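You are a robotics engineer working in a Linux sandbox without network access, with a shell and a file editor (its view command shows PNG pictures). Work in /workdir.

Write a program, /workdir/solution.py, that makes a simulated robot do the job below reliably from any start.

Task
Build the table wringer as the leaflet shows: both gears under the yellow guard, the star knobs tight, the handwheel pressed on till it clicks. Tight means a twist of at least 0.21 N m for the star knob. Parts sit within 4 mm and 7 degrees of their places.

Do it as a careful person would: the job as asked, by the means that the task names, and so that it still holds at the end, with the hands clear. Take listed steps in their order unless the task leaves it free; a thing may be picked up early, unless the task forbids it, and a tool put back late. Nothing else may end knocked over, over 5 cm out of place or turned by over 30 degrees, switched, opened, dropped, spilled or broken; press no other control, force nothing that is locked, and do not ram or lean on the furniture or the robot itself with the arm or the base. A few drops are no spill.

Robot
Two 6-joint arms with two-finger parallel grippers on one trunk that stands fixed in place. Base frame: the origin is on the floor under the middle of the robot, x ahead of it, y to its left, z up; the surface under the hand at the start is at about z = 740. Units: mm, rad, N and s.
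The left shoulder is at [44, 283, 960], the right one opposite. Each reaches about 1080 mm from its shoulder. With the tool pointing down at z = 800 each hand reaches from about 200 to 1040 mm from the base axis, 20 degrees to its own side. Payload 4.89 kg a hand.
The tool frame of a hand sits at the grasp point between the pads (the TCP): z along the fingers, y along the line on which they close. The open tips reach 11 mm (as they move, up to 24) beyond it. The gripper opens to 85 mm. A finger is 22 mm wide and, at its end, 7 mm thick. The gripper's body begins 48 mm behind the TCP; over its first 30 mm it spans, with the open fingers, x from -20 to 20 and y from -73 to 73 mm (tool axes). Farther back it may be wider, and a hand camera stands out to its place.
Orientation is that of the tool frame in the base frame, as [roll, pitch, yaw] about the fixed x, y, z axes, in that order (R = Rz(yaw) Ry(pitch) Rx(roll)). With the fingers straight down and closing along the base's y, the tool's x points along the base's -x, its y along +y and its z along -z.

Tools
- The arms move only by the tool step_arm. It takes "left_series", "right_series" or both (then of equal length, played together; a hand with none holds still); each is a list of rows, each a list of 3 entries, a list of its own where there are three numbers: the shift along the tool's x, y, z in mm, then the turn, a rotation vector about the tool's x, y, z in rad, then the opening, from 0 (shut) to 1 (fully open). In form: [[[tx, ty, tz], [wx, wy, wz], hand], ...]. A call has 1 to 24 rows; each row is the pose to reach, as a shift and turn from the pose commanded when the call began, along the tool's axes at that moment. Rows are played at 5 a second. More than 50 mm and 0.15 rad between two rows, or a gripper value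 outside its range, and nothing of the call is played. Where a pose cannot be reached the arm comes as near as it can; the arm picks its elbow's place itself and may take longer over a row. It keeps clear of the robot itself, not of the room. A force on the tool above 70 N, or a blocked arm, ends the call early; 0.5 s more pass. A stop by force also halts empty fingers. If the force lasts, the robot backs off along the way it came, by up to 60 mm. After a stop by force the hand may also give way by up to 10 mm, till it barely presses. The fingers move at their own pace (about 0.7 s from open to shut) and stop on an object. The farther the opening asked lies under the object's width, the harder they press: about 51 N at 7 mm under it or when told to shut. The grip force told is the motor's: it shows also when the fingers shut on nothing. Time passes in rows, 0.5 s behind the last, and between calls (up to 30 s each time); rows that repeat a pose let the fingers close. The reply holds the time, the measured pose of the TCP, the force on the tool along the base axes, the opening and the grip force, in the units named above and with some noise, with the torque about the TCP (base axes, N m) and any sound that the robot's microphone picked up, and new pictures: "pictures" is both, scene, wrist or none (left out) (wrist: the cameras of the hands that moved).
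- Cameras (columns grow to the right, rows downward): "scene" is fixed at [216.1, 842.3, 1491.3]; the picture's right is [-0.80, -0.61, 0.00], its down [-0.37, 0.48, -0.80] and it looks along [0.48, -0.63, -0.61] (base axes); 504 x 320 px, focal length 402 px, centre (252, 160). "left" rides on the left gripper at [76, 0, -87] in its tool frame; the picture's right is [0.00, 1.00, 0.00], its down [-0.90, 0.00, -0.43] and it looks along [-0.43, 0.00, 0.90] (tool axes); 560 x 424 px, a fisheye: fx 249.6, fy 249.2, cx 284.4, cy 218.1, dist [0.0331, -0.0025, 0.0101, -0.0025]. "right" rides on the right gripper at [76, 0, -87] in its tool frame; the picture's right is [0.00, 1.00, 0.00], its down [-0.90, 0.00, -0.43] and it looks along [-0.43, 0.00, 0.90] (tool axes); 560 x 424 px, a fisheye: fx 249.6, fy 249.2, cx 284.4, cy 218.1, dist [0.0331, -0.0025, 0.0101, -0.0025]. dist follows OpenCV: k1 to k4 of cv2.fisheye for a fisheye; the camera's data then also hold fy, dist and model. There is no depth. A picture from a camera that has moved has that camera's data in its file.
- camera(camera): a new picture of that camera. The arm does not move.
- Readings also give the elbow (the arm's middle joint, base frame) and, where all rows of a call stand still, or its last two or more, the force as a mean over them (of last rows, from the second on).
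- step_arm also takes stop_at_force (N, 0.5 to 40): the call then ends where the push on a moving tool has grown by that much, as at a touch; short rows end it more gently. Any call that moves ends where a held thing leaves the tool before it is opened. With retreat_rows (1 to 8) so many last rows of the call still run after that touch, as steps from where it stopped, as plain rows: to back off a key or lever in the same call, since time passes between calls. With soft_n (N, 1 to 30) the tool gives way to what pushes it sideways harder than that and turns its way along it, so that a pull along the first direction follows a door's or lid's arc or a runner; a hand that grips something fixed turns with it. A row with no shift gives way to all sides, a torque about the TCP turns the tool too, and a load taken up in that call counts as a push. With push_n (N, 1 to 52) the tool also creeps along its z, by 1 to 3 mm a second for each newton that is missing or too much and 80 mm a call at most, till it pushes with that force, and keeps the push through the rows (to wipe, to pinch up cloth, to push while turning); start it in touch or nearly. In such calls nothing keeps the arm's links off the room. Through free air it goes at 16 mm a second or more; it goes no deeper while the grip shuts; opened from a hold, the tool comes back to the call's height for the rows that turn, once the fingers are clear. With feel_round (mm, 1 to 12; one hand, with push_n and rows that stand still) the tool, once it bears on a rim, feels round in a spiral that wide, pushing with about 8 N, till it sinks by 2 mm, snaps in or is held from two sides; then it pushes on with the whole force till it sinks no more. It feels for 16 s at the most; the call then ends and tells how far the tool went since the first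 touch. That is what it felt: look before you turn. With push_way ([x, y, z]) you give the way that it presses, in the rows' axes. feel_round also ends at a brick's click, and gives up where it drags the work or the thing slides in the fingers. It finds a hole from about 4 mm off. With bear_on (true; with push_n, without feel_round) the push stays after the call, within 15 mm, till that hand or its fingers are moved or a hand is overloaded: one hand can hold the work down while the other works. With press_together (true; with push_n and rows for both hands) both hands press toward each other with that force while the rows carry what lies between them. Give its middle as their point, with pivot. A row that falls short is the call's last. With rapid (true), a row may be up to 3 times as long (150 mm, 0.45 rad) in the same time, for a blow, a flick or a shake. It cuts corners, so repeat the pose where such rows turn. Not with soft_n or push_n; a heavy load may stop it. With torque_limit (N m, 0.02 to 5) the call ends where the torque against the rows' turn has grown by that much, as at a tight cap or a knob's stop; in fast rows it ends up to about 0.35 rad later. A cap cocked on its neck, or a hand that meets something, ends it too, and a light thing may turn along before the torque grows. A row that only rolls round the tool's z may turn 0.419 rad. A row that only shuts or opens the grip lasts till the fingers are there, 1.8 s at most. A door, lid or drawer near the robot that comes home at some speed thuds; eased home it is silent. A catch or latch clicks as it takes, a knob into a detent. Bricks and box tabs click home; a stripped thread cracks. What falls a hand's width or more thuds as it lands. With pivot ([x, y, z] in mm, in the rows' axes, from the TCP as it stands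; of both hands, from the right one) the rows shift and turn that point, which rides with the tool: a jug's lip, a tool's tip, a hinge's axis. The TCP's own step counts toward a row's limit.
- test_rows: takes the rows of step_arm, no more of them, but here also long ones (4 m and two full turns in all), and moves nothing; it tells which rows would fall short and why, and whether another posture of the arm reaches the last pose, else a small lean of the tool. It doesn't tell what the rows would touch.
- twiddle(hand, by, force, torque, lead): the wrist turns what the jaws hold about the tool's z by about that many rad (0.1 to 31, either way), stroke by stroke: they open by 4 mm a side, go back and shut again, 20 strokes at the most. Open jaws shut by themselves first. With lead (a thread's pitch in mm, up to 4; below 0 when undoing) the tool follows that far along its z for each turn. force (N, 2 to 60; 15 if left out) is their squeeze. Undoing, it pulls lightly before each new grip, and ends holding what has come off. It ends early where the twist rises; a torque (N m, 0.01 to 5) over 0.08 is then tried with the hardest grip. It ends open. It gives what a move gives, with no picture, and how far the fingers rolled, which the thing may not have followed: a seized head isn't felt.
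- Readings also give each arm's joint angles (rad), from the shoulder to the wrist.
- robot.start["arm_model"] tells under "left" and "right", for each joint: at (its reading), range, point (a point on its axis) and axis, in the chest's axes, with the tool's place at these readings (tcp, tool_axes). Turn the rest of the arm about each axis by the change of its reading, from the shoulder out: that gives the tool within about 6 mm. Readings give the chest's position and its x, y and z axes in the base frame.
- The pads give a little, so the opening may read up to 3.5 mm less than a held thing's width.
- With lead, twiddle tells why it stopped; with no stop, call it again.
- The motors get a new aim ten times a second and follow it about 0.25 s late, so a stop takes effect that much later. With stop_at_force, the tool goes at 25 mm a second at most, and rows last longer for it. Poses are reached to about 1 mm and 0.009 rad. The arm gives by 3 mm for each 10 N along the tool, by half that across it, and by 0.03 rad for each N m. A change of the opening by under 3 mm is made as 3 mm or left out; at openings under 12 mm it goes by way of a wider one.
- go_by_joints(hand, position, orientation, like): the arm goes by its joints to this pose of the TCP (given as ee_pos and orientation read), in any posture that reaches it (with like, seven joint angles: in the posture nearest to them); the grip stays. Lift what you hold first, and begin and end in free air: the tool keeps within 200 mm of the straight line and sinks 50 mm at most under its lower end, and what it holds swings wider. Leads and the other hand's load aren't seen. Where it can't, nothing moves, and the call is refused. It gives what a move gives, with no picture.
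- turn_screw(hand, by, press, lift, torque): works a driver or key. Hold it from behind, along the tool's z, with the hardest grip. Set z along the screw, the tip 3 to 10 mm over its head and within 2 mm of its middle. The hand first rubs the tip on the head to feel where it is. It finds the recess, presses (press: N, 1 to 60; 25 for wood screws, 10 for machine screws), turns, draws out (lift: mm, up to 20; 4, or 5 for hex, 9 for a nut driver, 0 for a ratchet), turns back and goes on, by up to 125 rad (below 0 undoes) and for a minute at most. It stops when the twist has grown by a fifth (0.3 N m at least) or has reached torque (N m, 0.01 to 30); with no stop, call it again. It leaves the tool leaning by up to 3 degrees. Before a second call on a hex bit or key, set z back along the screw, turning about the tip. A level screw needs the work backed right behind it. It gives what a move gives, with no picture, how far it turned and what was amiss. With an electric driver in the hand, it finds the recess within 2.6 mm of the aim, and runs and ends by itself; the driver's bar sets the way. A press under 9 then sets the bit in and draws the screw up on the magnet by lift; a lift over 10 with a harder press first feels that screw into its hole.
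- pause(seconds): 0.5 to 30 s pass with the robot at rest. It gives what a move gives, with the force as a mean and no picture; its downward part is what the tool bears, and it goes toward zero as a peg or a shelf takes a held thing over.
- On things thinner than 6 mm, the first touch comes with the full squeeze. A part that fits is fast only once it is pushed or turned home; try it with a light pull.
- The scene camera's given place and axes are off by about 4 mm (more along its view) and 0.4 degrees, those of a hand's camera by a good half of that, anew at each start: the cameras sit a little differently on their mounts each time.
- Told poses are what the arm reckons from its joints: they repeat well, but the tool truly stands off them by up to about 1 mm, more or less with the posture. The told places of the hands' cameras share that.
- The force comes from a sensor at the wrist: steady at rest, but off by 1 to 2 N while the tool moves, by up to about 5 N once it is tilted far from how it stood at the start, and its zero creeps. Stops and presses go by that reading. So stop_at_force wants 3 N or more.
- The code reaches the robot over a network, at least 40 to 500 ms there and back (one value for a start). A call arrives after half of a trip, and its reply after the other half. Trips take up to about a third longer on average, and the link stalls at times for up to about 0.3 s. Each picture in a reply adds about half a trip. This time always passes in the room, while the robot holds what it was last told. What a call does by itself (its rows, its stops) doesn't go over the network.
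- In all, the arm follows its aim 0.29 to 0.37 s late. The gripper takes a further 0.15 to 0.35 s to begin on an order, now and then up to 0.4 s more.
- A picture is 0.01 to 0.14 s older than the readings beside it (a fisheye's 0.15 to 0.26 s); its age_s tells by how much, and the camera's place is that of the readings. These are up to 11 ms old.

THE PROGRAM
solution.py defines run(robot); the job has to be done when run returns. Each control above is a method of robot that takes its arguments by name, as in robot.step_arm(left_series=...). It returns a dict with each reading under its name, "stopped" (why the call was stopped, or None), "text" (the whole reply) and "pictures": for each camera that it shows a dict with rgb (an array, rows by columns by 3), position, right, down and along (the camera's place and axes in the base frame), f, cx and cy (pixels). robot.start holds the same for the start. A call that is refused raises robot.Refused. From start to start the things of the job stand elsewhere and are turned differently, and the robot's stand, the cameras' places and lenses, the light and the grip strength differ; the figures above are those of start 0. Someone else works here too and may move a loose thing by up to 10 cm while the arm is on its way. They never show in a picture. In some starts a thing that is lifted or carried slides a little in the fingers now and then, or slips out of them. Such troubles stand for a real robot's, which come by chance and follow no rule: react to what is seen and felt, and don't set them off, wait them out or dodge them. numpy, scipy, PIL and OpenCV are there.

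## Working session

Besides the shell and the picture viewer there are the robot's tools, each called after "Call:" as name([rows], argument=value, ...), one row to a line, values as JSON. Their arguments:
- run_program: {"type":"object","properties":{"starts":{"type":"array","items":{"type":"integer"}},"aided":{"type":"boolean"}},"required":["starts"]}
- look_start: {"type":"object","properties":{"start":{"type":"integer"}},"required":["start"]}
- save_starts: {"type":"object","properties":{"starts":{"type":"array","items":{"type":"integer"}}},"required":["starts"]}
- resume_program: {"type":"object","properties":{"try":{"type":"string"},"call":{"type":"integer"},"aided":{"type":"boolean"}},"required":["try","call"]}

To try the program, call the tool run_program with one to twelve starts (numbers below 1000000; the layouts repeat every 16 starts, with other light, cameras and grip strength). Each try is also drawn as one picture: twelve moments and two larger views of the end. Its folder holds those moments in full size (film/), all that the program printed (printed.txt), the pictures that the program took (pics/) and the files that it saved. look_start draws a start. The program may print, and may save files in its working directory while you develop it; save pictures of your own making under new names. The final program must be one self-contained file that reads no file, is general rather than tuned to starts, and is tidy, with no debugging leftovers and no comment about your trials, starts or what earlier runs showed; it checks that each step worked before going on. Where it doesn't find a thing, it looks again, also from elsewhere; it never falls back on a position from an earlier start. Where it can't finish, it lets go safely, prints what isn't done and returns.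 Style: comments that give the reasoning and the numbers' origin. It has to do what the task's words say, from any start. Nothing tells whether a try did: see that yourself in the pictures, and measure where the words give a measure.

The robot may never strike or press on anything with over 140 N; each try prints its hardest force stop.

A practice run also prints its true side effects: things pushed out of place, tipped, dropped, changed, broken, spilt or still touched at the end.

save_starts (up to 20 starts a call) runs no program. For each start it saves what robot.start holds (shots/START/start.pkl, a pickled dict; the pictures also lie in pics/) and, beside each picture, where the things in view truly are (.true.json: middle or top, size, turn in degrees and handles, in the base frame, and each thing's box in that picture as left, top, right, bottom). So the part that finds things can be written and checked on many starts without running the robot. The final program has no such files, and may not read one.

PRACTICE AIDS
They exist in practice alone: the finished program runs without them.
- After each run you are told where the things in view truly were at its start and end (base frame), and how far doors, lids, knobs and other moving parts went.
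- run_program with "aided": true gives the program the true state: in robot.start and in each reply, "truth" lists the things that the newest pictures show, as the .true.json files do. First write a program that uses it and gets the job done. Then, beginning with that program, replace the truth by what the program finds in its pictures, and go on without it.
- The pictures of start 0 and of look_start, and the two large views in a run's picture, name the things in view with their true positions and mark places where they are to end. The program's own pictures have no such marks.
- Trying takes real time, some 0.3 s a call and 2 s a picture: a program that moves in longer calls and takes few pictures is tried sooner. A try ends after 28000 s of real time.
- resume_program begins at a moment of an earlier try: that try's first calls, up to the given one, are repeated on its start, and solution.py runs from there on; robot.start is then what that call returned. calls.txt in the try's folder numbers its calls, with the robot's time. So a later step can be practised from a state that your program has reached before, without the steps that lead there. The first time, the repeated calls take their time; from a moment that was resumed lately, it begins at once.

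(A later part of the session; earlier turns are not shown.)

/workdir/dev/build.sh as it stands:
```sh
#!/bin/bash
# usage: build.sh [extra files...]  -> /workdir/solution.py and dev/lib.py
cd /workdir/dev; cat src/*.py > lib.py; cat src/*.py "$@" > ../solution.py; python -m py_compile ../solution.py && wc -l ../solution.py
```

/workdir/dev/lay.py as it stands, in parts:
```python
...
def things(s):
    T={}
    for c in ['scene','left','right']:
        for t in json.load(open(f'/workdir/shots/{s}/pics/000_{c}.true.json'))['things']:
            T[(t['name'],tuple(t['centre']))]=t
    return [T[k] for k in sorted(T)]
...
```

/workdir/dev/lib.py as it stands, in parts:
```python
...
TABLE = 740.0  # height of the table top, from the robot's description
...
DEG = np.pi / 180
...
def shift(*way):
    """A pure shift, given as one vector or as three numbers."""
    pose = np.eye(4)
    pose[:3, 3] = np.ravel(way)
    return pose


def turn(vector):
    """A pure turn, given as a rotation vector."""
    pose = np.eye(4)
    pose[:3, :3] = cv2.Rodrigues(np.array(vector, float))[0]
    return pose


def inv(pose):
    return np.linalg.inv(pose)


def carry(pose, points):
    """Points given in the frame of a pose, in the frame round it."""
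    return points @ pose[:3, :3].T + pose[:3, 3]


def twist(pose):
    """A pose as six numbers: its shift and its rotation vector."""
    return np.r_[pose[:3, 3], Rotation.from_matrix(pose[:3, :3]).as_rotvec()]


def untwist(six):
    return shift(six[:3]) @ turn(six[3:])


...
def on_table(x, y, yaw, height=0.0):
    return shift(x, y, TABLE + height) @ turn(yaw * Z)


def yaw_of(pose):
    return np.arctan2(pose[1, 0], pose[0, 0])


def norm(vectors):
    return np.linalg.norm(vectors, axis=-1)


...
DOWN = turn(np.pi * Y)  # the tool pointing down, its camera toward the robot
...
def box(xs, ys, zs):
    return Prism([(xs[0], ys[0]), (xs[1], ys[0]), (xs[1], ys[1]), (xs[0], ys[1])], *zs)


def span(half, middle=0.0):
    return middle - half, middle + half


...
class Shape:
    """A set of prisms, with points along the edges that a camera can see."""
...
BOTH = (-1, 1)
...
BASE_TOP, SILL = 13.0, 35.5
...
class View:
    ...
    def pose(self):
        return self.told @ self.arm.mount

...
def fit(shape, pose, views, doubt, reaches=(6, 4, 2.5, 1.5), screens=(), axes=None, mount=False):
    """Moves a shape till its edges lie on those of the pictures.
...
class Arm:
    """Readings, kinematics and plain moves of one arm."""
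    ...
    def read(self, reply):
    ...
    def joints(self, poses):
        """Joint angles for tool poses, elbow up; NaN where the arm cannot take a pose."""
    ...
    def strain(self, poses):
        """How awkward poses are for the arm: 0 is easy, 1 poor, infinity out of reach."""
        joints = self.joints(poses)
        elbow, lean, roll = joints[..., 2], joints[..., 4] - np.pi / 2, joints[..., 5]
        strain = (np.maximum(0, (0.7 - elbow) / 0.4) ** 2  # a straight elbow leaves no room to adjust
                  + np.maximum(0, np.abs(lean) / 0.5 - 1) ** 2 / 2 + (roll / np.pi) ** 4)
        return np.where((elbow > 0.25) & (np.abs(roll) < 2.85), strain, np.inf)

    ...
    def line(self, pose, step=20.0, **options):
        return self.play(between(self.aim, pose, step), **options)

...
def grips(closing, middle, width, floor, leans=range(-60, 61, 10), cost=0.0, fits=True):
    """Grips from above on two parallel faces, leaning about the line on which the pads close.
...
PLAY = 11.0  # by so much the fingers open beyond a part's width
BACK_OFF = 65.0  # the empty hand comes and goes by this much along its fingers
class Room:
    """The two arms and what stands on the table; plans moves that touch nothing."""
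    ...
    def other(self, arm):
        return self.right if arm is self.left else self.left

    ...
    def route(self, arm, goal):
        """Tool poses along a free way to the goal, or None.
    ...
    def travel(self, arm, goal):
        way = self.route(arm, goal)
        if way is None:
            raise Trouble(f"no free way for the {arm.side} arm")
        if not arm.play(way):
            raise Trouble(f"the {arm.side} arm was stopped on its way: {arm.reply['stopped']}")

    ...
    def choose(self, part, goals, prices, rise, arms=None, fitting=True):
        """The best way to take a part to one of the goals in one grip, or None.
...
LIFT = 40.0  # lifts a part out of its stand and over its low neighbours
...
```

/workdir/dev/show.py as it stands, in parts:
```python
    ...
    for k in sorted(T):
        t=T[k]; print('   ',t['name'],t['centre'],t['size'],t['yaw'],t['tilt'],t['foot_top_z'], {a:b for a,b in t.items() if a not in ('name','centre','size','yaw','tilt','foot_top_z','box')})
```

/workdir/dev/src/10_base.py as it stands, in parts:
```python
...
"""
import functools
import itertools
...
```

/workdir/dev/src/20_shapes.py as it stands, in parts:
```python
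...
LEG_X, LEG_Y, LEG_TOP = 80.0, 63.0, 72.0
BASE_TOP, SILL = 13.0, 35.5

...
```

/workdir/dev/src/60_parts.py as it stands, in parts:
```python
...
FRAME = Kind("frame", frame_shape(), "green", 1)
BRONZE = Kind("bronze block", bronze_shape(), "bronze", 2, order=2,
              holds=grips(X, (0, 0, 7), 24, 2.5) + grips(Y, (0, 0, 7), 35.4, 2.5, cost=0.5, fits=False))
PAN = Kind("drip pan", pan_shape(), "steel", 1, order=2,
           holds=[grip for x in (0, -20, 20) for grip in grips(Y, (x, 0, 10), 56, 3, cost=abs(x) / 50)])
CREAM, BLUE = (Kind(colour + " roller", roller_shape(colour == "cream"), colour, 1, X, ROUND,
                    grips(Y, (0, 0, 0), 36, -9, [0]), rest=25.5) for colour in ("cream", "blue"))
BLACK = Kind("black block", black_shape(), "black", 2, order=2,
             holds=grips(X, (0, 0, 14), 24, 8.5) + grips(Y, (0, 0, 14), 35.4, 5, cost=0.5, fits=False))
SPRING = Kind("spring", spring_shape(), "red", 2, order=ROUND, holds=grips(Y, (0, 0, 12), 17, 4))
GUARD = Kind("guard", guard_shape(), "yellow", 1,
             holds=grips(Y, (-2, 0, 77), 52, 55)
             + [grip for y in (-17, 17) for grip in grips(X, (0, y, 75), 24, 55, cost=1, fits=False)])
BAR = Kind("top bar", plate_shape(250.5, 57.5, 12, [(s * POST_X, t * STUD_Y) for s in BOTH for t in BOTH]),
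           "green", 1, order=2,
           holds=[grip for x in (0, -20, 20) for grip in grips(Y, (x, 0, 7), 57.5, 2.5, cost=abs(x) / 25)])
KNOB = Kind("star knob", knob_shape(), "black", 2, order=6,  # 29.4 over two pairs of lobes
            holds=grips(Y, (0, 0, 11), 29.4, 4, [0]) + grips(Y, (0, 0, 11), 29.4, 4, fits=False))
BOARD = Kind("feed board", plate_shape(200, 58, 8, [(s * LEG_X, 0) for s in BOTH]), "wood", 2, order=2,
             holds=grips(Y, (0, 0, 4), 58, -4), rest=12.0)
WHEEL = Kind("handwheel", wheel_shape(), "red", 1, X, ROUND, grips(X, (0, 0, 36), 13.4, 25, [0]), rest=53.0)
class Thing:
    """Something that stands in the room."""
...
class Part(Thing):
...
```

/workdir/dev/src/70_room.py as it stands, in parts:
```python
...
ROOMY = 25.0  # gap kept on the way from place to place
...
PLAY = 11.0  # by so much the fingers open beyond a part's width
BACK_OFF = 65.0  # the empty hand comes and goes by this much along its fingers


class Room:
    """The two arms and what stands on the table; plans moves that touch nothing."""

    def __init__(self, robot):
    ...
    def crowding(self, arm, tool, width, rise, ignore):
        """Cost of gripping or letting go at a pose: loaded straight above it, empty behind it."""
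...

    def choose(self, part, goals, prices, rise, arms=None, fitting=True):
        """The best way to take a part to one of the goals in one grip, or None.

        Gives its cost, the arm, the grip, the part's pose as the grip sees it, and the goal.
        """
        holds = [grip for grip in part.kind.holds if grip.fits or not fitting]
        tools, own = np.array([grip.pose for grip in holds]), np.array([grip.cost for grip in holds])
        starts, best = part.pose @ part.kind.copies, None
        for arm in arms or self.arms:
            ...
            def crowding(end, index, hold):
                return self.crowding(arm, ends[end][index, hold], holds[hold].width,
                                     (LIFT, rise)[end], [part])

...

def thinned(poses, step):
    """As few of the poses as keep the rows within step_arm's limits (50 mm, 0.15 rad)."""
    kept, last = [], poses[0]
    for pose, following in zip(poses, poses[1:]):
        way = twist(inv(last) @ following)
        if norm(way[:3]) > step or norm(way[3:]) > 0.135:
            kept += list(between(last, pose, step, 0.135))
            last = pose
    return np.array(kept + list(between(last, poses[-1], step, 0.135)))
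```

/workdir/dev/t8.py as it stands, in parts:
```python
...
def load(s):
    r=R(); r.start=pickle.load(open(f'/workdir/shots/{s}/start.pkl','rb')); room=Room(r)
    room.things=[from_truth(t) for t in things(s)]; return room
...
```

View /workdir/view/a.png

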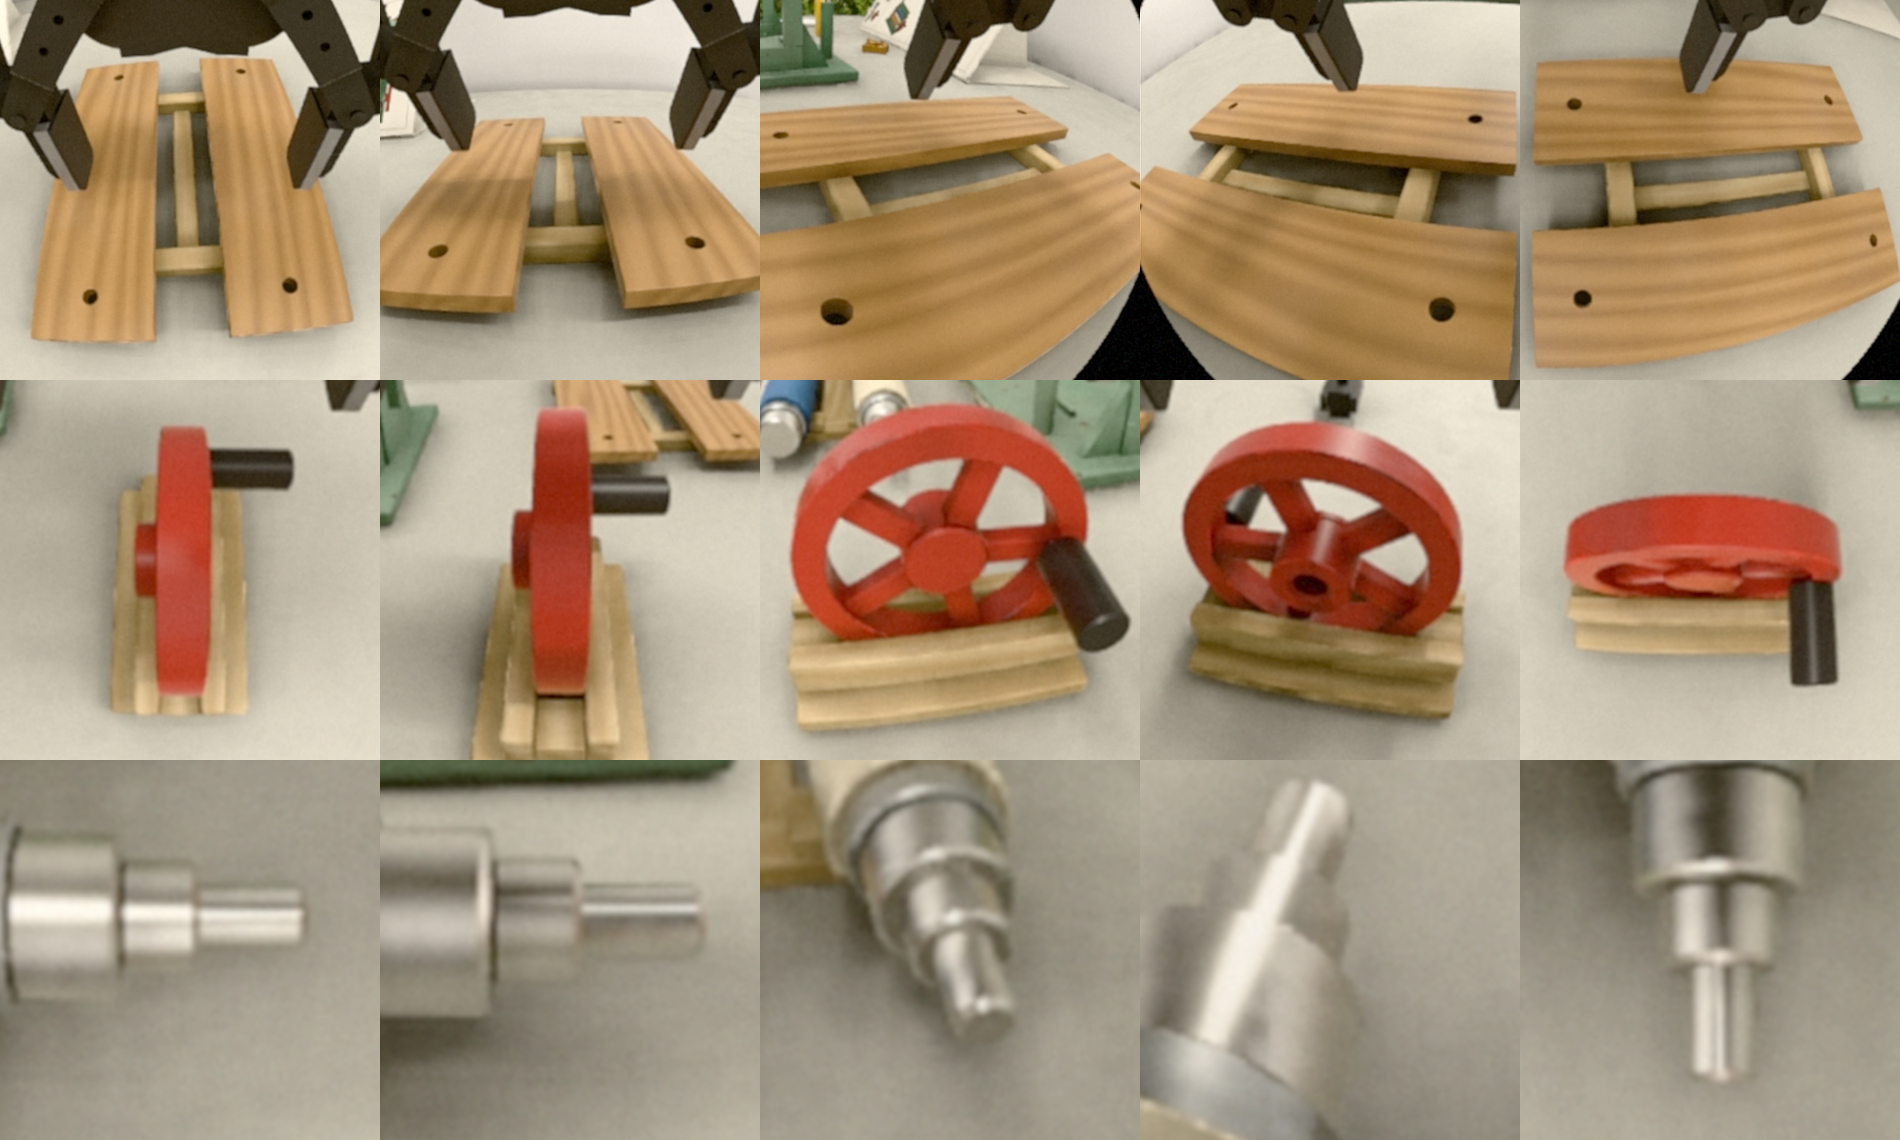

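```bash
cd /workdir/dev
sed -i 's/grips(Y, (0, 0, 4), 58, -4)/grips(Y, (0, 0, 4), 58, -0.5)/' src/60_parts.py
cat > dbg.py <<'E'

# ======================= development hooks (not part of the final program)
import pickle
NAMES={'black pressure block':BLACK,'drip pan':PAN,'star knob':KNOB,'red spring':SPRING,'yellow gear guard':GUARD,'blue roller':BLUE,'bronze bearing block':BRONZE,'top bar':BAR,'feed board':BOARD,'cream roller':CREAM,'wringer frame':FRAME}
np.set_printoptions(precision=2,suppress=True,linewidth=200)
def from_truth(t):
    k=NAMES[t['name']]; yaw=t['yaw']*DEG-(np.pi/2 if 'roller' in t['name'] else 0)
    P=on_table(*t['centre'][:2],yaw,k.rest); return Part(k,P@shift(-k.shape.middle*[1,1,0]))
def six(T): s=twist(T); return np.r_[s[:3],s[3:]/DEG].round(1).tolist()
class Logged:
    def __init__(s,r): s.r=r; s.start=r.start; s.n=0; s.t=0; s.Refused=r.Refused; s.truth=r.start.get('truth'); s.log=open('trace.txt','w')
    def __getattr__(s,k):
        f=getattr(s.r,k)
        def g(**a):
            s.n+=1; o=f(**a); s.t=o.get('t',s.t); s.truth=o.get('truth',s.truth)
            sides=[x for x in('left','right') if x+'_series' in a or a.get('hand')==x]
            opt={x:(v if 'series' not in x else len(v)) for x,v in a.items()}
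            s.log.write(f"{s.n} t={s.t} {k} {opt} "+' '.join(f"p={o[x+'_ee_pos']} f={o[x+'_contact_force']} m={o[x+'_moment']} o={o[x+'_opening']} g={o[x+'_gripper_force']}" for x in sides if x+'_ee_pos' in o)+f" stop={o.get('stopped')} "+str({x:v for x,v in o.items() if not x.startswith(('left_','right_','chest','pictures','truth','text','stopped','taken')) and x!='t'})+'\n'); s.log.flush()
            return o
        return g
VIEWLOG=[]
_look=Arm.look
def look(arm):
    v=_look(arm); v.call=arm.robot.n
    VIEWLOG.append(dict(call=v.call,side=arm.side,tool=v.tool,opening=v.opening,mount=arm.mount,load=arm.load.kind.name if arm.load else None,in_hand=arm.in_hand,things=[(t.kind.name,t.pose) for t in ROOM[0].things if isinstance(t,Part)] if ROOM else []))
    pickle.dump(VIEWLOG,open('views.pkl','wb')); return v
Arm.look=look
ROOM=[]
E
cat > e2.py <<'E'
FLAT=[8,8,.7,.002,.002,.1]
def park(room,arm):
    goal=shift(560,-arm.sense*380,1040)@DOWN
    if norm(arm.aim[:3,3]-goal[:3,3])>30: room.travel(arm,goal)
def calibrate(room,arm,F):
    s=-arm.sense; c=F.middle
    p=np.array([min(c[0]-50,810),c[1]+s*140,965]); views=[]
    for lean,side,roll in[(15,0,-150),(15,0,-70),(15,0,0),(15,0,80),(35,0,0),(10,30,60)]:
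        T=shift(p)@turn(-lean*DEG*Y)@turn(-s*side*DEG*X)@DOWN@turn(roll*s*DEG*Z)
        if arm.strain(T)<np.inf and room.route(arm,T) is not None:
            room.travel(arm,T); views.append(arm.look())
    sc=[t for t in room.things if t is not F]
    F.pose,f=fit(F.shape,F.pose,views,FLAT,(8,6,4,3),sc)
    F.pose,f=fit(F.shape,F.pose,views,[3,3,1,.002,.002,.02],(4,3,2,2,1.5,1.5),sc,mount=True)
    print(arm.side,len(views),'frame',six(F.pose),f,'mount',twist(arm.mount)*[1,1,1,200,200,200])
def take(room,arm,part,grip,start):
    tool=start@grip.pose
    park(room,room.other(arm))
    arm.asked=min(85,grip.width+PLAY); room.travel(arm,tool@shift(-Z*BACK_OFF))
    v=arm.look(); old=part.pose
    part.pose,f=fit(part.shape,old,[v],[3,3,.3,.001,.001,.05 if len(part.kind.copies)<24 or part.kind.rest else 0],(6,4,3,2,1.5),[t for t in room.things if t is not part])
    print(' look',v.call,part.kind.name,'moved',six(inv(old)@part.pose),round(f,2))
    start=part.pose@inv(old)@start; tool=start@grip.pose
    arm.line(tool@shift(-Z*25)); ok=arm.line(tool,stop_at_force=10)
    off=twist(inv(tool)@arm.pose)
    arm.grip(grip.width-8)
    print(' grip',ok,'off',off[:3],off[3:]*1000,'open',arm.opening,arm.squeeze,'f',arm.force)
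    off=twist(inv(tool)@arm.pose)*[1,0,1,0,1,0]
    arm.load,arm.in_hand=part,inv(grip.pose@untwist(off))
    arm.line(shift(Z*LIFT)@tool); print(' lifted f',arm.force,arm.opening,arm.reply['left_moment' if arm.side=='left' else 'right_moment'])
def sight(room,arm,F):
    v=arm.look(); old=F.pose; part=arm.load
    F.pose,f=fit(F.shape,old,[v],[2,2,.7,.001,.001,.01],(5,3,2,1.5),[t for t in room.things if t is not F])
    for t in room.things:
        if isinstance(t,Part) and t.seat is not None: t.pose=F.pose@t.seat
    p,g=fit(part.shape,part.pose,[v],[1,.3,1,.003,.02,.005],(5,3,2,1.5),axes=arm.pose@shift(Z*12))
    print(' sight',v.call,'frame',six(inv(old)@F.pose),round(f,2),'hand',six(inv(part.pose)@p),round(g,2))
    part.pose=p; arm.in_hand=inv(arm.pose)@p
def put(room,F,part,seat,rise,drops=(0,),force=10,arms=None):
    k=part.kind
    goals=np.array([F.pose@shift(Z*d)@seat@c for d in drops for c in k.copies]); pr=np.repeat(drops,len(k.copies))/40
    cost,arm,grip,start,goal=room.choose(part,goals,pr,rise,arms)
    rel=inv(F.pose)@goal; T=goal@grip.pose; drop=rel[2,3]-seat[2,3]
    print('==',k.name,arm.side,round(cost,1),'lean',round(np.degrees(np.arccos(-T[2,2]))),'drop',drop,'call',room.robot.n)
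    take(room,arm,part,grip,start)
    at=lambda h: F.pose@shift(Z*h)@rel@inv(arm.in_hand)
    room.travel(arm,at(rise-drop))
    sight(room,arm,F); arm.line(at(rise-drop-8))
    print(' above',six(inv(rel)@inv(F.pose)@part.pose),'f',arm.force)
    for i in range(5):
        ok=arm.line(at(-1.5 if not drop else 0),10,stop_at_force=force)
        e=shift(-seat[:3,3])@inv(F.pose)@part.pose
        print(' down',ok,e[:3,3],'f',arm.force,arm.reply['stopped'])
        if ok or e[2,3]<drop+2: break
        arm.line(shift(Z*3)@arm.pose)
        arm.line(shift(F.pose[:3,:3]@[(0,1.2,0),(1.2,0,0),(0,-1.2,0),(-1.2,0,0),(0,0,0)][i])@at(e[2,3]-drop+3))
        if i<4:
            d=F.pose[:3,:3]@[(0,1.2,0),(1.2,0,0),(0,-1.2,0),(-1.2,0,0)][i]
            arm.line(shift(d)@at(e[2,3]-drop-4),10,stop_at_force=force); print('  try',(shift(-seat[:3,3])@inv(F.pose)@part.pose)[:3,3],arm.force)
    arm.load=None; arm.grip(grip.width+PLAY); print(' released',arm.reply['text'][-200:] if 'thud' in arm.reply['text'] else '')
    part.seat=shift(-Z*drop)@rel; part.pose=F.pose@part.seat
    arm.line(arm.aim@shift(-Z*BACK_OFF)); v=arm.look()
    p,g=fit(part.shape,part.pose,[v],[2,2,2,.01,.01,.01],(5,3,2,1.5),[t for t in room.things if t is not part])
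    print(' check',v.call,(inv(F.pose)@p)[:3,3],round(g,2))
    for t in room.robot.truth or []:
        if NAMES.get(t['name']) is k: print('   truth',carry(inv(F.pose),np.array(t['centre'])),t['tilt'],t['foot_top_z'])
def setup(robot):
    robot=Logged(robot); room=Room(robot); ROOM.append(room)
    T={(t['name'],tuple(t['centre'])):t for t in robot.truth}
    room.things=[from_truth(t) for t in T.values() if t['name'] in NAMES]
    get=lambda k:[p for p in room.things if getattr(p,'kind',0) is k and p.seat is None]
    W=Part(WHEEL,on_table(699,-267,-np.pi/2,53)); room.things.append(W)
    m=(get(CREAM)[0].pose+get(BLUE)[0].pose)/2
    room.things.append(Thing(Shape([box(span(8,s*58),span(58),(0,25)) for s in BOTH]),on_table(m[0,3],m[1,3],yaw_of(m))))
    return room,get
def run(robot):
    room,get=setup(robot); F=get(FRAME)[0]
    for arm in room.arms:
        park(room,room.other(arm)); calibrate(room,arm,F)
    b=sorted(get(BRONZE),key=lambda p:p.pose[0,3])
    put(room,F,b[0],shift(-115,0,SILL),150,[66])
E
./build.sh dbg.py e2.py; python - <<'E'
import json
d=json.load(open('/workdir/shots/13/pics/000_scene.true.json'))
for t in d['things']: print(t['name'],t['centre'],t['yaw'])
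E
```

```text
941 ../solution.py
wringer frame [851.0, -24.0, 827.0] -87.0
drip pan [938.0, 333.0, 748.0] -14.0
bronze bearing block [829.0, 245.0, 750.0] 141.0
black pressure block [784.0, -543.0, 754.0] -157.0
red spring [687.0, 231.0, 750.0] -79.0
bronze bearing block [1015.0, -16.0, 750.0] -122.0
black pressure block [723.0, -444.0, 754.0] 1.0
red spring [619.0, 224.0, 750.0] -4.0
cream roller [695.0, -7.0, 766.0] -1.0
blue roller [632.0, 7.0, 766.0] -1.0
feed board [937.0, -295.0, 756.0] 3.0
feed board [941.0, -385.0, 756.0] 3.0
yellow gear guard [972.0, 160.0, 784.0] -6.0
top bar [828.0, 489.0, 746.0] -161.0
star knob [769.0, 209.0, 749.0] 135.0
star knob [641.0, 531.0, 749.0] 71.0
```

Call:
run_program(starts=[13], aided=true)

```text
start 13: the program ran to its end; ended at 74 s after 39 calls; force stops 0; side effects: none; picture: runs/008_start13/film.png
truly, at the start (base frame, mm): wringer frame middle [851.0, -24.0, 827.0], turned -87.0 degrees; drip pan middle [938.0, 333.0, 748.0], turned -14.0 degrees; bronze bearing block middle [829.0, 245.0, 750.0], turned 141.0 degrees; black pressure block middle [784.0, -543.0, 754.0], turned -157.0 degrees; red spring middle [687.0, 231.0, 750.0], turned -79.0 degrees; bronze bearing block middle [1015.0, -16.0, 750.0], turned -122.0 degrees; black pressure block middle [723.0, -444.0, 754.0], turned 1.0 degrees; red spring middle [619.0, 224.0, 750.0], turned -4.0 degrees; cream roller middle [695.0, -7.0, 766.0], turned -1.0 degrees; blue roller middle [632.0, 7.0, 766.0], turned -1.0 degrees; feed board middle [937.0, -295.0, 756.0], turned 3.0 degrees; feed board middle [941.0, -385.0, 756.0], turned 3.0 degrees; yellow gear guard middle [972.0, 160.0, 784.0], turned -6.0 degrees; top bar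 middle [828.0, 489.0, 746.0], turned -161.0 degrees; star knob middle [769.0, 209.0, 749.0], turned 135.0 degrees; star knob middle [641.0, 531.0, 749.0], turned 71.0 degrees
truly, at the end (base frame, mm): wringer frame middle [851.0, -24.0, 827.0], turned -87.0 degrees; drip pan middle [938.0, 333.0, 748.0], turned -14.0 degrees; bronze bearing block middle [846.0, 75.0, 786.0], turned 95.0 degrees; black pressure block middle [784.0, -543.0, 754.0], turned -157.0 degrees; red spring middle [687.0, 231.0, 750.0], turned -79.0 degrees; bronze bearing block middle [1015.0, -16.0, 750.0], turned -122.0 degrees; black pressure block middle [723.0, -444.0, 754.0], turned 1.0 degrees; red spring middle [619.0, 224.0, 750.0], turned -4.0 degrees; cream roller middle [695.0, -7.0, 766.0], turned -1.0 degrees; blue roller middle [632.0, 7.0, 766.0], turned -1.0 degrees; feed board middle [937.0, -295.0, 756.0], turned 3.0 degrees; feed board middle [941.0, -385.0, 756.0], turned 3.0 degrees; yellow gear guard middle [972.0, 160.0, 784.0], turned -6.0 degrees; top bar middle [828.0, 489.0, 746.0], turned -161.0 degrees; star knob middle [769.0, 209.0, 749.0], turned 135.0 degrees; star knob middle [641.0, 531.0, 749.0], turned 71.0 degrees
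left 5 frame [852.1, -38.9, 740.0, 0.2, 0.1, -86.9] 0.6689586724168474 mount [ 0.1  -1.46 -3.58  0.28 -0.16  0.4 ]
right 6 frame [852.0, -39.1, 738.8, -0.0, -0.1, -86.7] 0.6507756093539945 mount [-2.59 -1.42  0.55 -0.47 -0.05  0.28]
== bronze block left 4.0 lean 10 drop 66.0 call 25
 look 28 bronze block moved [0.4, 0.6, -0.1, 0.0, -0.0, -0.3] 0.73
 grip True off [-0.79  0.35  0.03] [-2.23  3.53 -3.68] open 24.3 46.1 f [-0.5 -0.7  0.1]
 lifted f [ 0.1 -0.4 -1.2] 24.3 [0.06, -0.01, 0.03]
 sight 34 frame [0.2, 0.4, 1.1, 0.0, 0.0, -0.1] 0.64 hand [-0.2, 0.7, 0.4, 0.1, 0.0, -0.0] 0.66
 above [-0.3, -0.0, 76.2, 0.2, 0.1, -0.1] f [-0.2 -0.3 -0.8]
 down True [-0.44  0.61 66.5 ] f [-0.2  0.  -0.2] None
 released 
 check 39 [-114.7    -0.77   36.37] 0.58
   truth [-114.39   -0.03   46.15] 0 [776.0, 796.0]
   truth [-14.27 163.7    9.98] 0 [740.0, 760.0]
```

```bash
cd /workdir/dev; python - <<'E'
s=open('src/70_room.py').read()
a=s.index('    def choose(self'); b=s.index('def thinned')
s=s[:a]+'''    def access(self, arm, part, grip, poses, prices, rise, limit=np.inf):
        """Of several poses of a part, the one that suits a grip best: its cost and the pose."""
        tools = poses @ grip.pose
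        costs = arm.strain(tools) + 0.5 * (1 + tools[:, 2, 2]) + prices  # upright is easiest
        best = np.inf, None
        for i in np.argsort(costs)[:30]:  # gaps take long to work out, so the likeliest first
            if costs[i] >= min(best[0], limit):
                break
            cost = costs[i] + self.crowding(arm, tools[i], grip.width, rise, [part])
            if cost < best[0]:
                best = cost, poses[i]
        return best

    def choose(self, part, goals, prices, rise, arms=None, fitting=True):
        """The best Move that takes a part to one of the goals in one grip, or None."""
        best = None
        for grip in sorted(part.kind.holds, key=lambda grip: grip.cost):
            for arm in arms or self.arms:
                limit = (best.cost if best else np.inf) - grip.cost
                if fitting and not grip.fits:
                    continue
                taking, start = self.access(arm, part, grip, part.pose @ part.kind.copies, 0, LIFT, limit)
                if taking < limit:
                    leaving, goal = self.access(arm, part, grip, goals, prices, rise, limit - taking)
                    if taking + leaving < limit:
                        best = Move(grip.cost + taking + leaving, arm, grip, start, goal)
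        return best

    def free_spots(self, part, keep_out=()):
        """Poses on the table where a part has room round it, and a price for how little."""
        spots = np.array([on_table(x, y, yaw) for x in np.arange(self.table_edge + 60, 940, 35)
                          for y in np.arange(-520, 521, 40) for yaw in np.arange(12) * 30 * DEG])
        own = part.shape.balls[part.shape.balls[:, 2] < 20]
        middles = own[:, :3] @ spots[:, :3, :3].transpose(0, 2, 1) + spots[:, None, :3, 3]
        balls = np.dstack([middles, np.broadcast_to(own[:, 3] + 15, middles.shape[:2])])
        gaps = (balls[..., 0] - balls[..., 3] - self.table_edge).min(1)
        for thing in [*self.things, *keep_out]:
            if thing is not part:
                gaps = np.minimum(gaps, thing.gaps(balls).min(1))
        prices = np.maximum(0, 1 - gaps / ROOMY) + norm(spots[:, :3, 3] - part.pose[:3, 3]) / 500
        return spots[gaps > 0], prices[gaps > 0]

    def stopover(self, part, goals, prices, rise, arms=None):
        """A Move to a place on the table from where some arm can take the part to a goal."""
        spots, spot_prices = self.free_spots(part)
        onward = np.full(len(spots), np.inf)
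        for arm, grip in itertools.product(arms or self.arms, part.kind.holds):
            if grip.fits and grip.cost < onward.min(initial=np.inf) + 2:
                leaving, _ = self.access(arm, part, grip, goals, prices, rise)
                onward = np.minimum(onward, grip.cost + leaving + arm.strain(spots @ grip.pose))
        return self.choose(part, spots, onward + spot_prices, LIFT, fitting=False)


'''+s[b:]
s=s.replace('''BACK_OFF = 65.0  # the empty hand comes and goes by this much along its fingers
''','''BACK_OFF = 65.0  # the empty hand comes and goes by this much along its fingers
LIFT = 40.0  # takes a part out of its stand and over its low neighbours

# Taking a part somewhere; `start` is its pose, turned by its symmetry to suit the grip.
Move = collections.namedtuple("Move", "cost arm grip start goal")
''')
open('src/70_room.py','w').write(s)
s=open('src/10_base.py').read().replace('import functools','import collections\nimport functools'); open('src/10_base.py','w').write(s)
s=open('src/20_shapes.py').read().replace('BASE_TOP, SILL = 13.0, 35.5','BASE_TOP, SILL = 13.0, 36.0'); open('src/20_shapes.py','w').write(s)
s=open('dbg.py').read()
s+='''
KINDS={k.name:k for k in list(NAMES.values())+[WHEEL]}
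class _P(pickle.Pickler):
    def persistent_id(s,o):
        if isinstance(o,Kind): return 'k'+o.name
        if isinstance(o,Logged): return 'robot'
        for k in KINDS.values():
            if o is k.shape: return 's'+k.name
def checkpoint(room):
    with open(f'state{room.robot.n}.pkl','wb') as f: _P(f).dump(room)
    print('[checkpoint',room.robot.n,'t',room.robot.t,']')
def restore(robot,run,n):
    robot=Logged(robot); robot.n=n
    class U(pickle.Unpickler):
        def persistent_load(s,i): return robot if i=='robot' else KINDS[i[1:]] if i[0]=='k' else KINDS[i[1:]].shape
        def find_class(s,m,n): return globals()[n] if n in globals() and not m.startswith('numpy') else super().find_class(m,n)
    room=U(open(f'/workdir/runs/{run}/state{n}.pkl','rb')).load(); ROOM.append(room); return room
'''
open('dbg.py','w').write(s)
s=open('e2.py').read()
s=s.replace("""    cost,arm,grip,start,goal=room.choose(part,goals,pr,rise,arms)
""","""    m=room.choose(part,goals,pr,rise,arms)
    if m is None:
        cost,arm,grip,start,goal=room.stopover(part,goals,pr,rise,arms); print('== relay',arm.side,cost,six(goal),six(grip.pose))
        take(room,arm,part,grip,start); T=goal@inv(arm.in_hand); room.travel(arm,shift(Z*LIFT)@T); arm.line(shift(Z*8)@T)
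        arm.line(shift(-Z*2)@T,5,stop_at_force=5); print(' set',six(inv(goal)@part.pose),arm.force)
        arm.load=None; arm.grip(grip.width+PLAY); part.pose=goal; arm.line(arm.aim@shift(-Z*BACK_OFF))
        m=room.choose(part,goals,pr,rise,arms)
    cost,arm,grip,start,goal=m
""")
s=s.replace("""t['foot_top_z'])
""","""t['foot_top_z'])
    try: checkpoint(room)
    except Exception as e: print('no checkpoint',e)
""")
s+='''    put(room,F,b[1],shift(115,0,SILL),150,[66])
    put(room,F,get(PAN)[0],shift(0,0,13),45)
    put(room,F,get(CREAM)[0],shift(0,0,64),135,force=15)
    put(room,F,get(BLUE)[0],shift(0,0,100.5),100,force=15)
    for s in BOTH: put(room,F,get(BLACK)[0],shift(s*115,0,109),75,[0,3,5])
    for s in BOTH: put(room,F,get(SPRING)[0],shift(s*115,0,128),55)
    put(room,F,get(GUARD)[0],shift(-141,0,36),105)
    put(room,F,get(BAR)[0],shift(0,0,150),45)
'''
open('e2.py','w').write(s)
E
./build.sh dbg.py e2.py
```

```text
993 ../solution.py
```

Call:
run_program(starts=[13], aided=true)

```text
start 13: the program crashed; ended at 74 s after 39 calls; force stops 0; side effects: none; picture: runs/009_start13/film.png
truly, at the start (base frame, mm): wringer frame middle [851.0, -24.0, 827.0], turned -87.0 degrees; drip pan middle [938.0, 333.0, 748.0], turned -14.0 degrees; bronze bearing block middle [829.0, 245.0, 750.0], turned 141.0 degrees; black pressure block middle [784.0, -543.0, 754.0], turned -157.0 degrees; red spring middle [687.0, 231.0, 750.0], turned -79.0 degrees; bronze bearing block middle [1015.0, -16.0, 750.0], turned -122.0 degrees; black pressure block middle [723.0, -444.0, 754.0], turned 1.0 degrees; red spring middle [619.0, 224.0, 750.0], turned -4.0 degrees; cream roller middle [695.0, -7.0, 766.0], turned -1.0 degrees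; blue roller middle [632.0, 7.0, 766.0], turned -1.0 degrees; feed board middle [937.0, -295.0, 756.0], turned 3.0 degrees; feed board middle [941.0, -385.0, 756.0], turned 3.0 degrees; yellow gear guard middle [972.0, 160.0, 784.0], turned -6.0 degrees; top bar middle [828.0, 489.0, 746.0], turned -161.0 degrees; star knob middle [769.0, 209.0, 749.0], turned 135.0 degrees; star knob middle [641.0, 531.0, 749.0], turned 71.0 degrees
truly, at the end (base frame, mm): wringer frame middle [851.0, -24.0, 827.0], turned -87.0 degrees; drip pan middle [938.0, 333.0, 748.0], turned -14.0 degrees; bronze bearing block middle [846.0, 76.0, 786.0], turned 94.0 degrees; black pressure block middle [784.0, -543.0, 754.0], turned -157.0 degrees; red spring middle [687.0, 231.0, 750.0], turned -79.0 degrees; bronze bearing block middle [1015.0, -16.0, 750.0], turned -122.0 degrees; black pressure block middle [723.0, -444.0, 754.0], turned 1.0 degrees; red spring middle [619.0, 224.0, 750.0], turned -4.0 degrees; cream roller middle [695.0, -7.0, 766.0], turned -1.0 degrees; blue roller middle [632.0, 7.0, 766.0], turned -1.0 degrees; feed board middle [937.0, -295.0, 756.0], turned 3.0 degrees; feed board middle [941.0, -385.0, 756.0], turned 3.0 degrees; yellow gear guard middle [972.0, 160.0, 784.0], turned -6.0 degrees; top bar middle [828.0, 489.0, 746.0], turned -161.0 degrees; star knob middle [769.0, 209.0, 749.0], turned 135.0 degrees; star knob middle [641.0, 531.0, 749.0], turned 71.0 degrees
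left 5 frame [851.8, -39.1, 739.7, 0.2, 0.1, -87.0] 0.6724413020755643 mount [ 0.1  -1.93 -3.4   0.18 -0.36  0.6 ]
right 6 frame [851.8, -39.1, 739.4, -0.1, -0.1, -86.8] 0.6489499997999653 mount [-2.26 -1.03  0.03 -0.45 -0.24  0.42]
== bronze block left 4.0 lean 10 drop 66.00000000000011 call 25
 look 28 bronze block moved [0.2, 0.3, -0.1, 0.0, -0.0, -0.2] 0.74
 grip True off [-0.19  0.25  0.13] [ 1.47 -0.47 -0.72] open 24.3 46.0 f [-0.5 -0.7  0. ]
 lifted f [ 0.  -0.1 -1.5] 24.3 [0.03, -0.04, 0.01]
 sight 34 frame [0.5, 0.2, 0.4, 0.0, 0.0, -0.1] 0.63 hand [0.0, -0.4, 0.4, 0.4, -0.0, 0.0] 0.72
 above [0.2, -0.0, 76.4, 0.2, -0.0, 0.2] f [ 0.   0.1 -0.7]
 down True [-0.21  0.4  65.92] f [-0.1 -0.1 -0.5] None
 released 
 check 39 [-115.21   -0.64   36.74] 0.65
   truth [-115.65    0.06   46.32] 0 [776.0, 796.0]
   truth [-14.93 163.96  10.08] 0 [740.0, 760.0]
no checkpoint Can't pickle <class '<run_path>.Room'>: import of module '<run_path>' failed
Traceback (most recent call last):
  File "solution.py", line 986, in run
    put(room,F,b[1],shift(115,0,SILL),150,[66])
    ~~~^^^^^^^^^^^^^^^^^^^^^^^^^^^^^^^^^^^^^^^^
  File "solution.py", line 939, in put
    cost,arm,grip,start,goal=room.stopover(part,goals,pr,rise,arms); print('== relay',arm.side,cost,six(goal),six(grip.pose))
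    ^^^^^^^^^^^^^^^^^^^^^^^^
TypeError: cannot unpack non-iterable NoneType object
```

```bash
cd /workdir/dev; ./build.sh >/dev/null; cat > t9.py <<'E'
from t8 import *
for s in range(16):
    room=load(s); out=[]
    for p in room.things:
        if p.kind is FRAME: continue
        best=(np.inf,); reach=np.inf
        for g in p.kind.holds:
            for a in room.arms:
                reach=min(reach,a.strain(p.pose@p.kind.copies@g.pose).min()+g.cost)
                c,_=room.access(a,p,g,p.pose@p.kind.copies,0,LIFT,best[0]-g.cost)
                if c+g.cost<best[0]: best=(c+g.cost,a.side[0],g.fits)
        if best[0]>1.5: out.append(f"{p.kind.name}{p.pose[:2,3].round()} yaw{yaw_of(p.pose)/DEG:.0f} reach {reach:.1f} best {best}")
    print(s,*out,sep='\n   ')
E
python t9.py
```

```text
0
1
2
3
4
5
6
7
8
9
10
11
12
   guard[1079.  155.] yaw-42 reach 1.8 best (np.float64(1.9812781045758971), 'l', True)
13
   bronze block[1015.  -16.] yaw-122 reach 1.1 best (inf,)
14
15
   bronze block[993.   1.] yaw99 reach 0.8 best (inf,)
```

```bash
cd /workdir/dev; cat > t9.py <<'E'
from t8 import *
np.set_printoptions(precision=1,suppress=True,linewidth=200)
for s in (13,15):
    room=load(s); p=max([t for t in room.things if t.kind is BRONZE],key=lambda t:t.pose[0,3]); F=[t for t in room.things if t.kind is FRAME][0]
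    for g in p.kind.holds:
        for a in room.arms:
            T=p.pose@g.pose; q=a.joints(T)
            if q[2]>.15:
                B=a.balls(q[None],g.width+PLAY)[0]; gs=[(t.gaps(B).min(),t.kind.name,t.gaps(B).argmin()) for t in room.things if t is not p]; m=min(gs)
                print(s,a.side,g.fits,T[:3,2],'camup',T[2,0].round(1),'q3',q[2].round(2),round(m[0],1),m[1],m[2]-len(B),carry(inv(F.pose),B[m[2],:3]),'table',(B[:,2]-B[:,3]-TABLE)[B[:,3]>6.5].min().round())
E
python t9.py
```

```text
13 left True [ 0.5 -0.3 -0.8] camup -0.6 q3 0.49 -26.2 frame -3 [-132.7  -38.5  162.8] table 30.0
13 left True [ 0.5 -0.3 -0.8] camup 0.6 q3 0.49 -26.2 frame -3 [-132.7  -38.5  162.8] table 30.0
13 left True [ 0.6 -0.4 -0.6] camup -0.8 q3 0.65 -41.0 frame -71 [-113.    23.4  151.3] table 10.0
13 left True [ 0.6 -0.4 -0.6] camup 0.8 q3 0.65 -41.0 frame -71 [-113.    23.4  151.3] table 24.0
13 left True [ 0.7 -0.5 -0.5] camup -0.9 q3 0.71 -41.0 frame -70 [-114.4   21.3  107.7] table -15.0
13 left True [ 0.7 -0.5 -0.5] camup 0.9 q3 0.71 -41.0 frame -70 [-114.4   21.3  107.7] table -5.0
13 right False [ 0.3  0.5 -0.8] camup -0.6 q3 0.34 -29.2 frame -5 [134.8 -22.5 165.3] table 30.0
13 right False [ 0.3  0.5 -0.8] camup 0.6 q3 0.34 -29.2 frame -5 [134.8 -22.5 165.3] table 30.0
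13 right False [ 0.4  0.6 -0.6] camup -0.8 q3 0.51 -9.2 frame -2 [157.8  12.3 157.3] table 10.0
13 right False [ 0.4  0.6 -0.6] camup 0.8 q3 0.51 -9.2 frame -2 [157.8  12.3 157.3] table 24.0
13 right False [ 0.5  0.7 -0.5] camup -0.9 q3 0.55 -20.0 frame -20 [110.3  69.6   4.9] table -15.0
13 right False [ 0.5  0.7 -0.5] camup 0.9 q3 0.55 -13.1 frame -120 [89.  72.3 67.8] table 11.0
15 left True [ 0.9  0.1 -0.5] camup 0.9 q3 0.6 -36.4 cream roller -4 [   8.1 -154.2   44.7] table -1.0
15 left True [ 0.9  0.1 -0.5] camup -0.9 q3 0.6 -36.4 cream roller -4 [   8.1 -154.2   44.7] table -15.0
15 right True [ 0.9  0.1 -0.5] camup -0.9 q3 0.81 -41.2 cream roller -4 [  56.3 -148.6   40. ] table -15.0
15 left True [ 0.8  0.1 -0.6] camup 0.8 q3 0.58 -6.6 frame -8 [-105.1  -82.   111. ] table 24.0
15 left True [ 0.8  0.1 -0.6] camup -0.8 q3 0.58 -6.6 frame -8 [-105.1  -82.   111. ] table 10.0
15 right True [ 0.8  0.1 -0.6] camup -0.8 q3 0.77 -2.8 frame -21 [25.8 -3.6 30.2] table 10.0
15 left True [ 0.6  0.1 -0.8] camup 0.6 q3 0.48 -18.6 frame -10 [-130.5  -54.2  155.1] table 30.0
15 left True [ 0.6  0.1 -0.8] camup -0.6 q3 0.48 -18.6 frame -10 [-130.5  -54.2  155.1] table 30.0
15 right True [ 0.6  0.1 -0.8] camup -0.6 q3 0.66 -2.3 frame -7 [122.7 -72.4 149.9] table 30.0
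15 right True [ 0.5  0.1 -0.9] camup -0.5 q3 0.42 -22.2 frame -7 [118.7 -43.5 189.2] table 35.0
```

```bash
cd /workdir/dev; cat > t9.py <<'E'
from t8 import *
np.set_printoptions(precision=1,suppress=True,linewidth=200)
for s in (13,15):
    room=load(s); p=max([t for t in room.things if t.kind is BRONZE],key=lambda t:t.pose[0,3]); F=[t for t in room.things if t.kind is FRAME][0]; F0=F.pose
    def best(holds):
        b=(np.inf,)
        for g in holds:
            for a in room.arms:
                c,_=room.access(a,p,g,p.pose@p.kind.copies,0,LIFT,b[0]-g.cost)
                if c+g.cost<b[0]: b=(round(c+g.cost,1),a.side[0])
        return b
    for dx in (0,-30):
        row=[]
        for dy in range(-120,121,30):
            F.pose=shift(dx,dy,0)@F0; row.append(best(p.kind.holds))
        print(s,dx,*[f'{r[0]}{r[1] if len(r)>1 else ""}' for r in row])
    F.pose=F0
    for sk in (-25,-15,15,25):
        H=grips(carry(turn(sk*DEG*Z),X),(0,0,7),34,2.5,range(-60,61,5))+grips(carry(turn(sk*DEG*Z),Y),(0,0,7),42,2.5,range(-60,61,5))
        print('skew',sk,best(H))
E
python t9.py
```

```text
13 0 1.6l 2.6l inf inf inf inf inf inf 2.6r
13 -30 1.6l 1.6l 1.6l inf inf 3.2r 2.6r 2.6r 2.6r
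skew -25 (np.float64(3.5), 'l')
skew -15 (inf,)
skew 15 (inf,)
skew 25 (inf,)
15 0 inf inf inf inf inf inf inf inf inf
15 -30 inf inf inf inf inf inf inf inf inf
skew -25 (np.float64(2.3), 'l')
skew -15 (inf,)
skew 15 (np.float64(2.3), 'l')
skew 25 (inf,)
```

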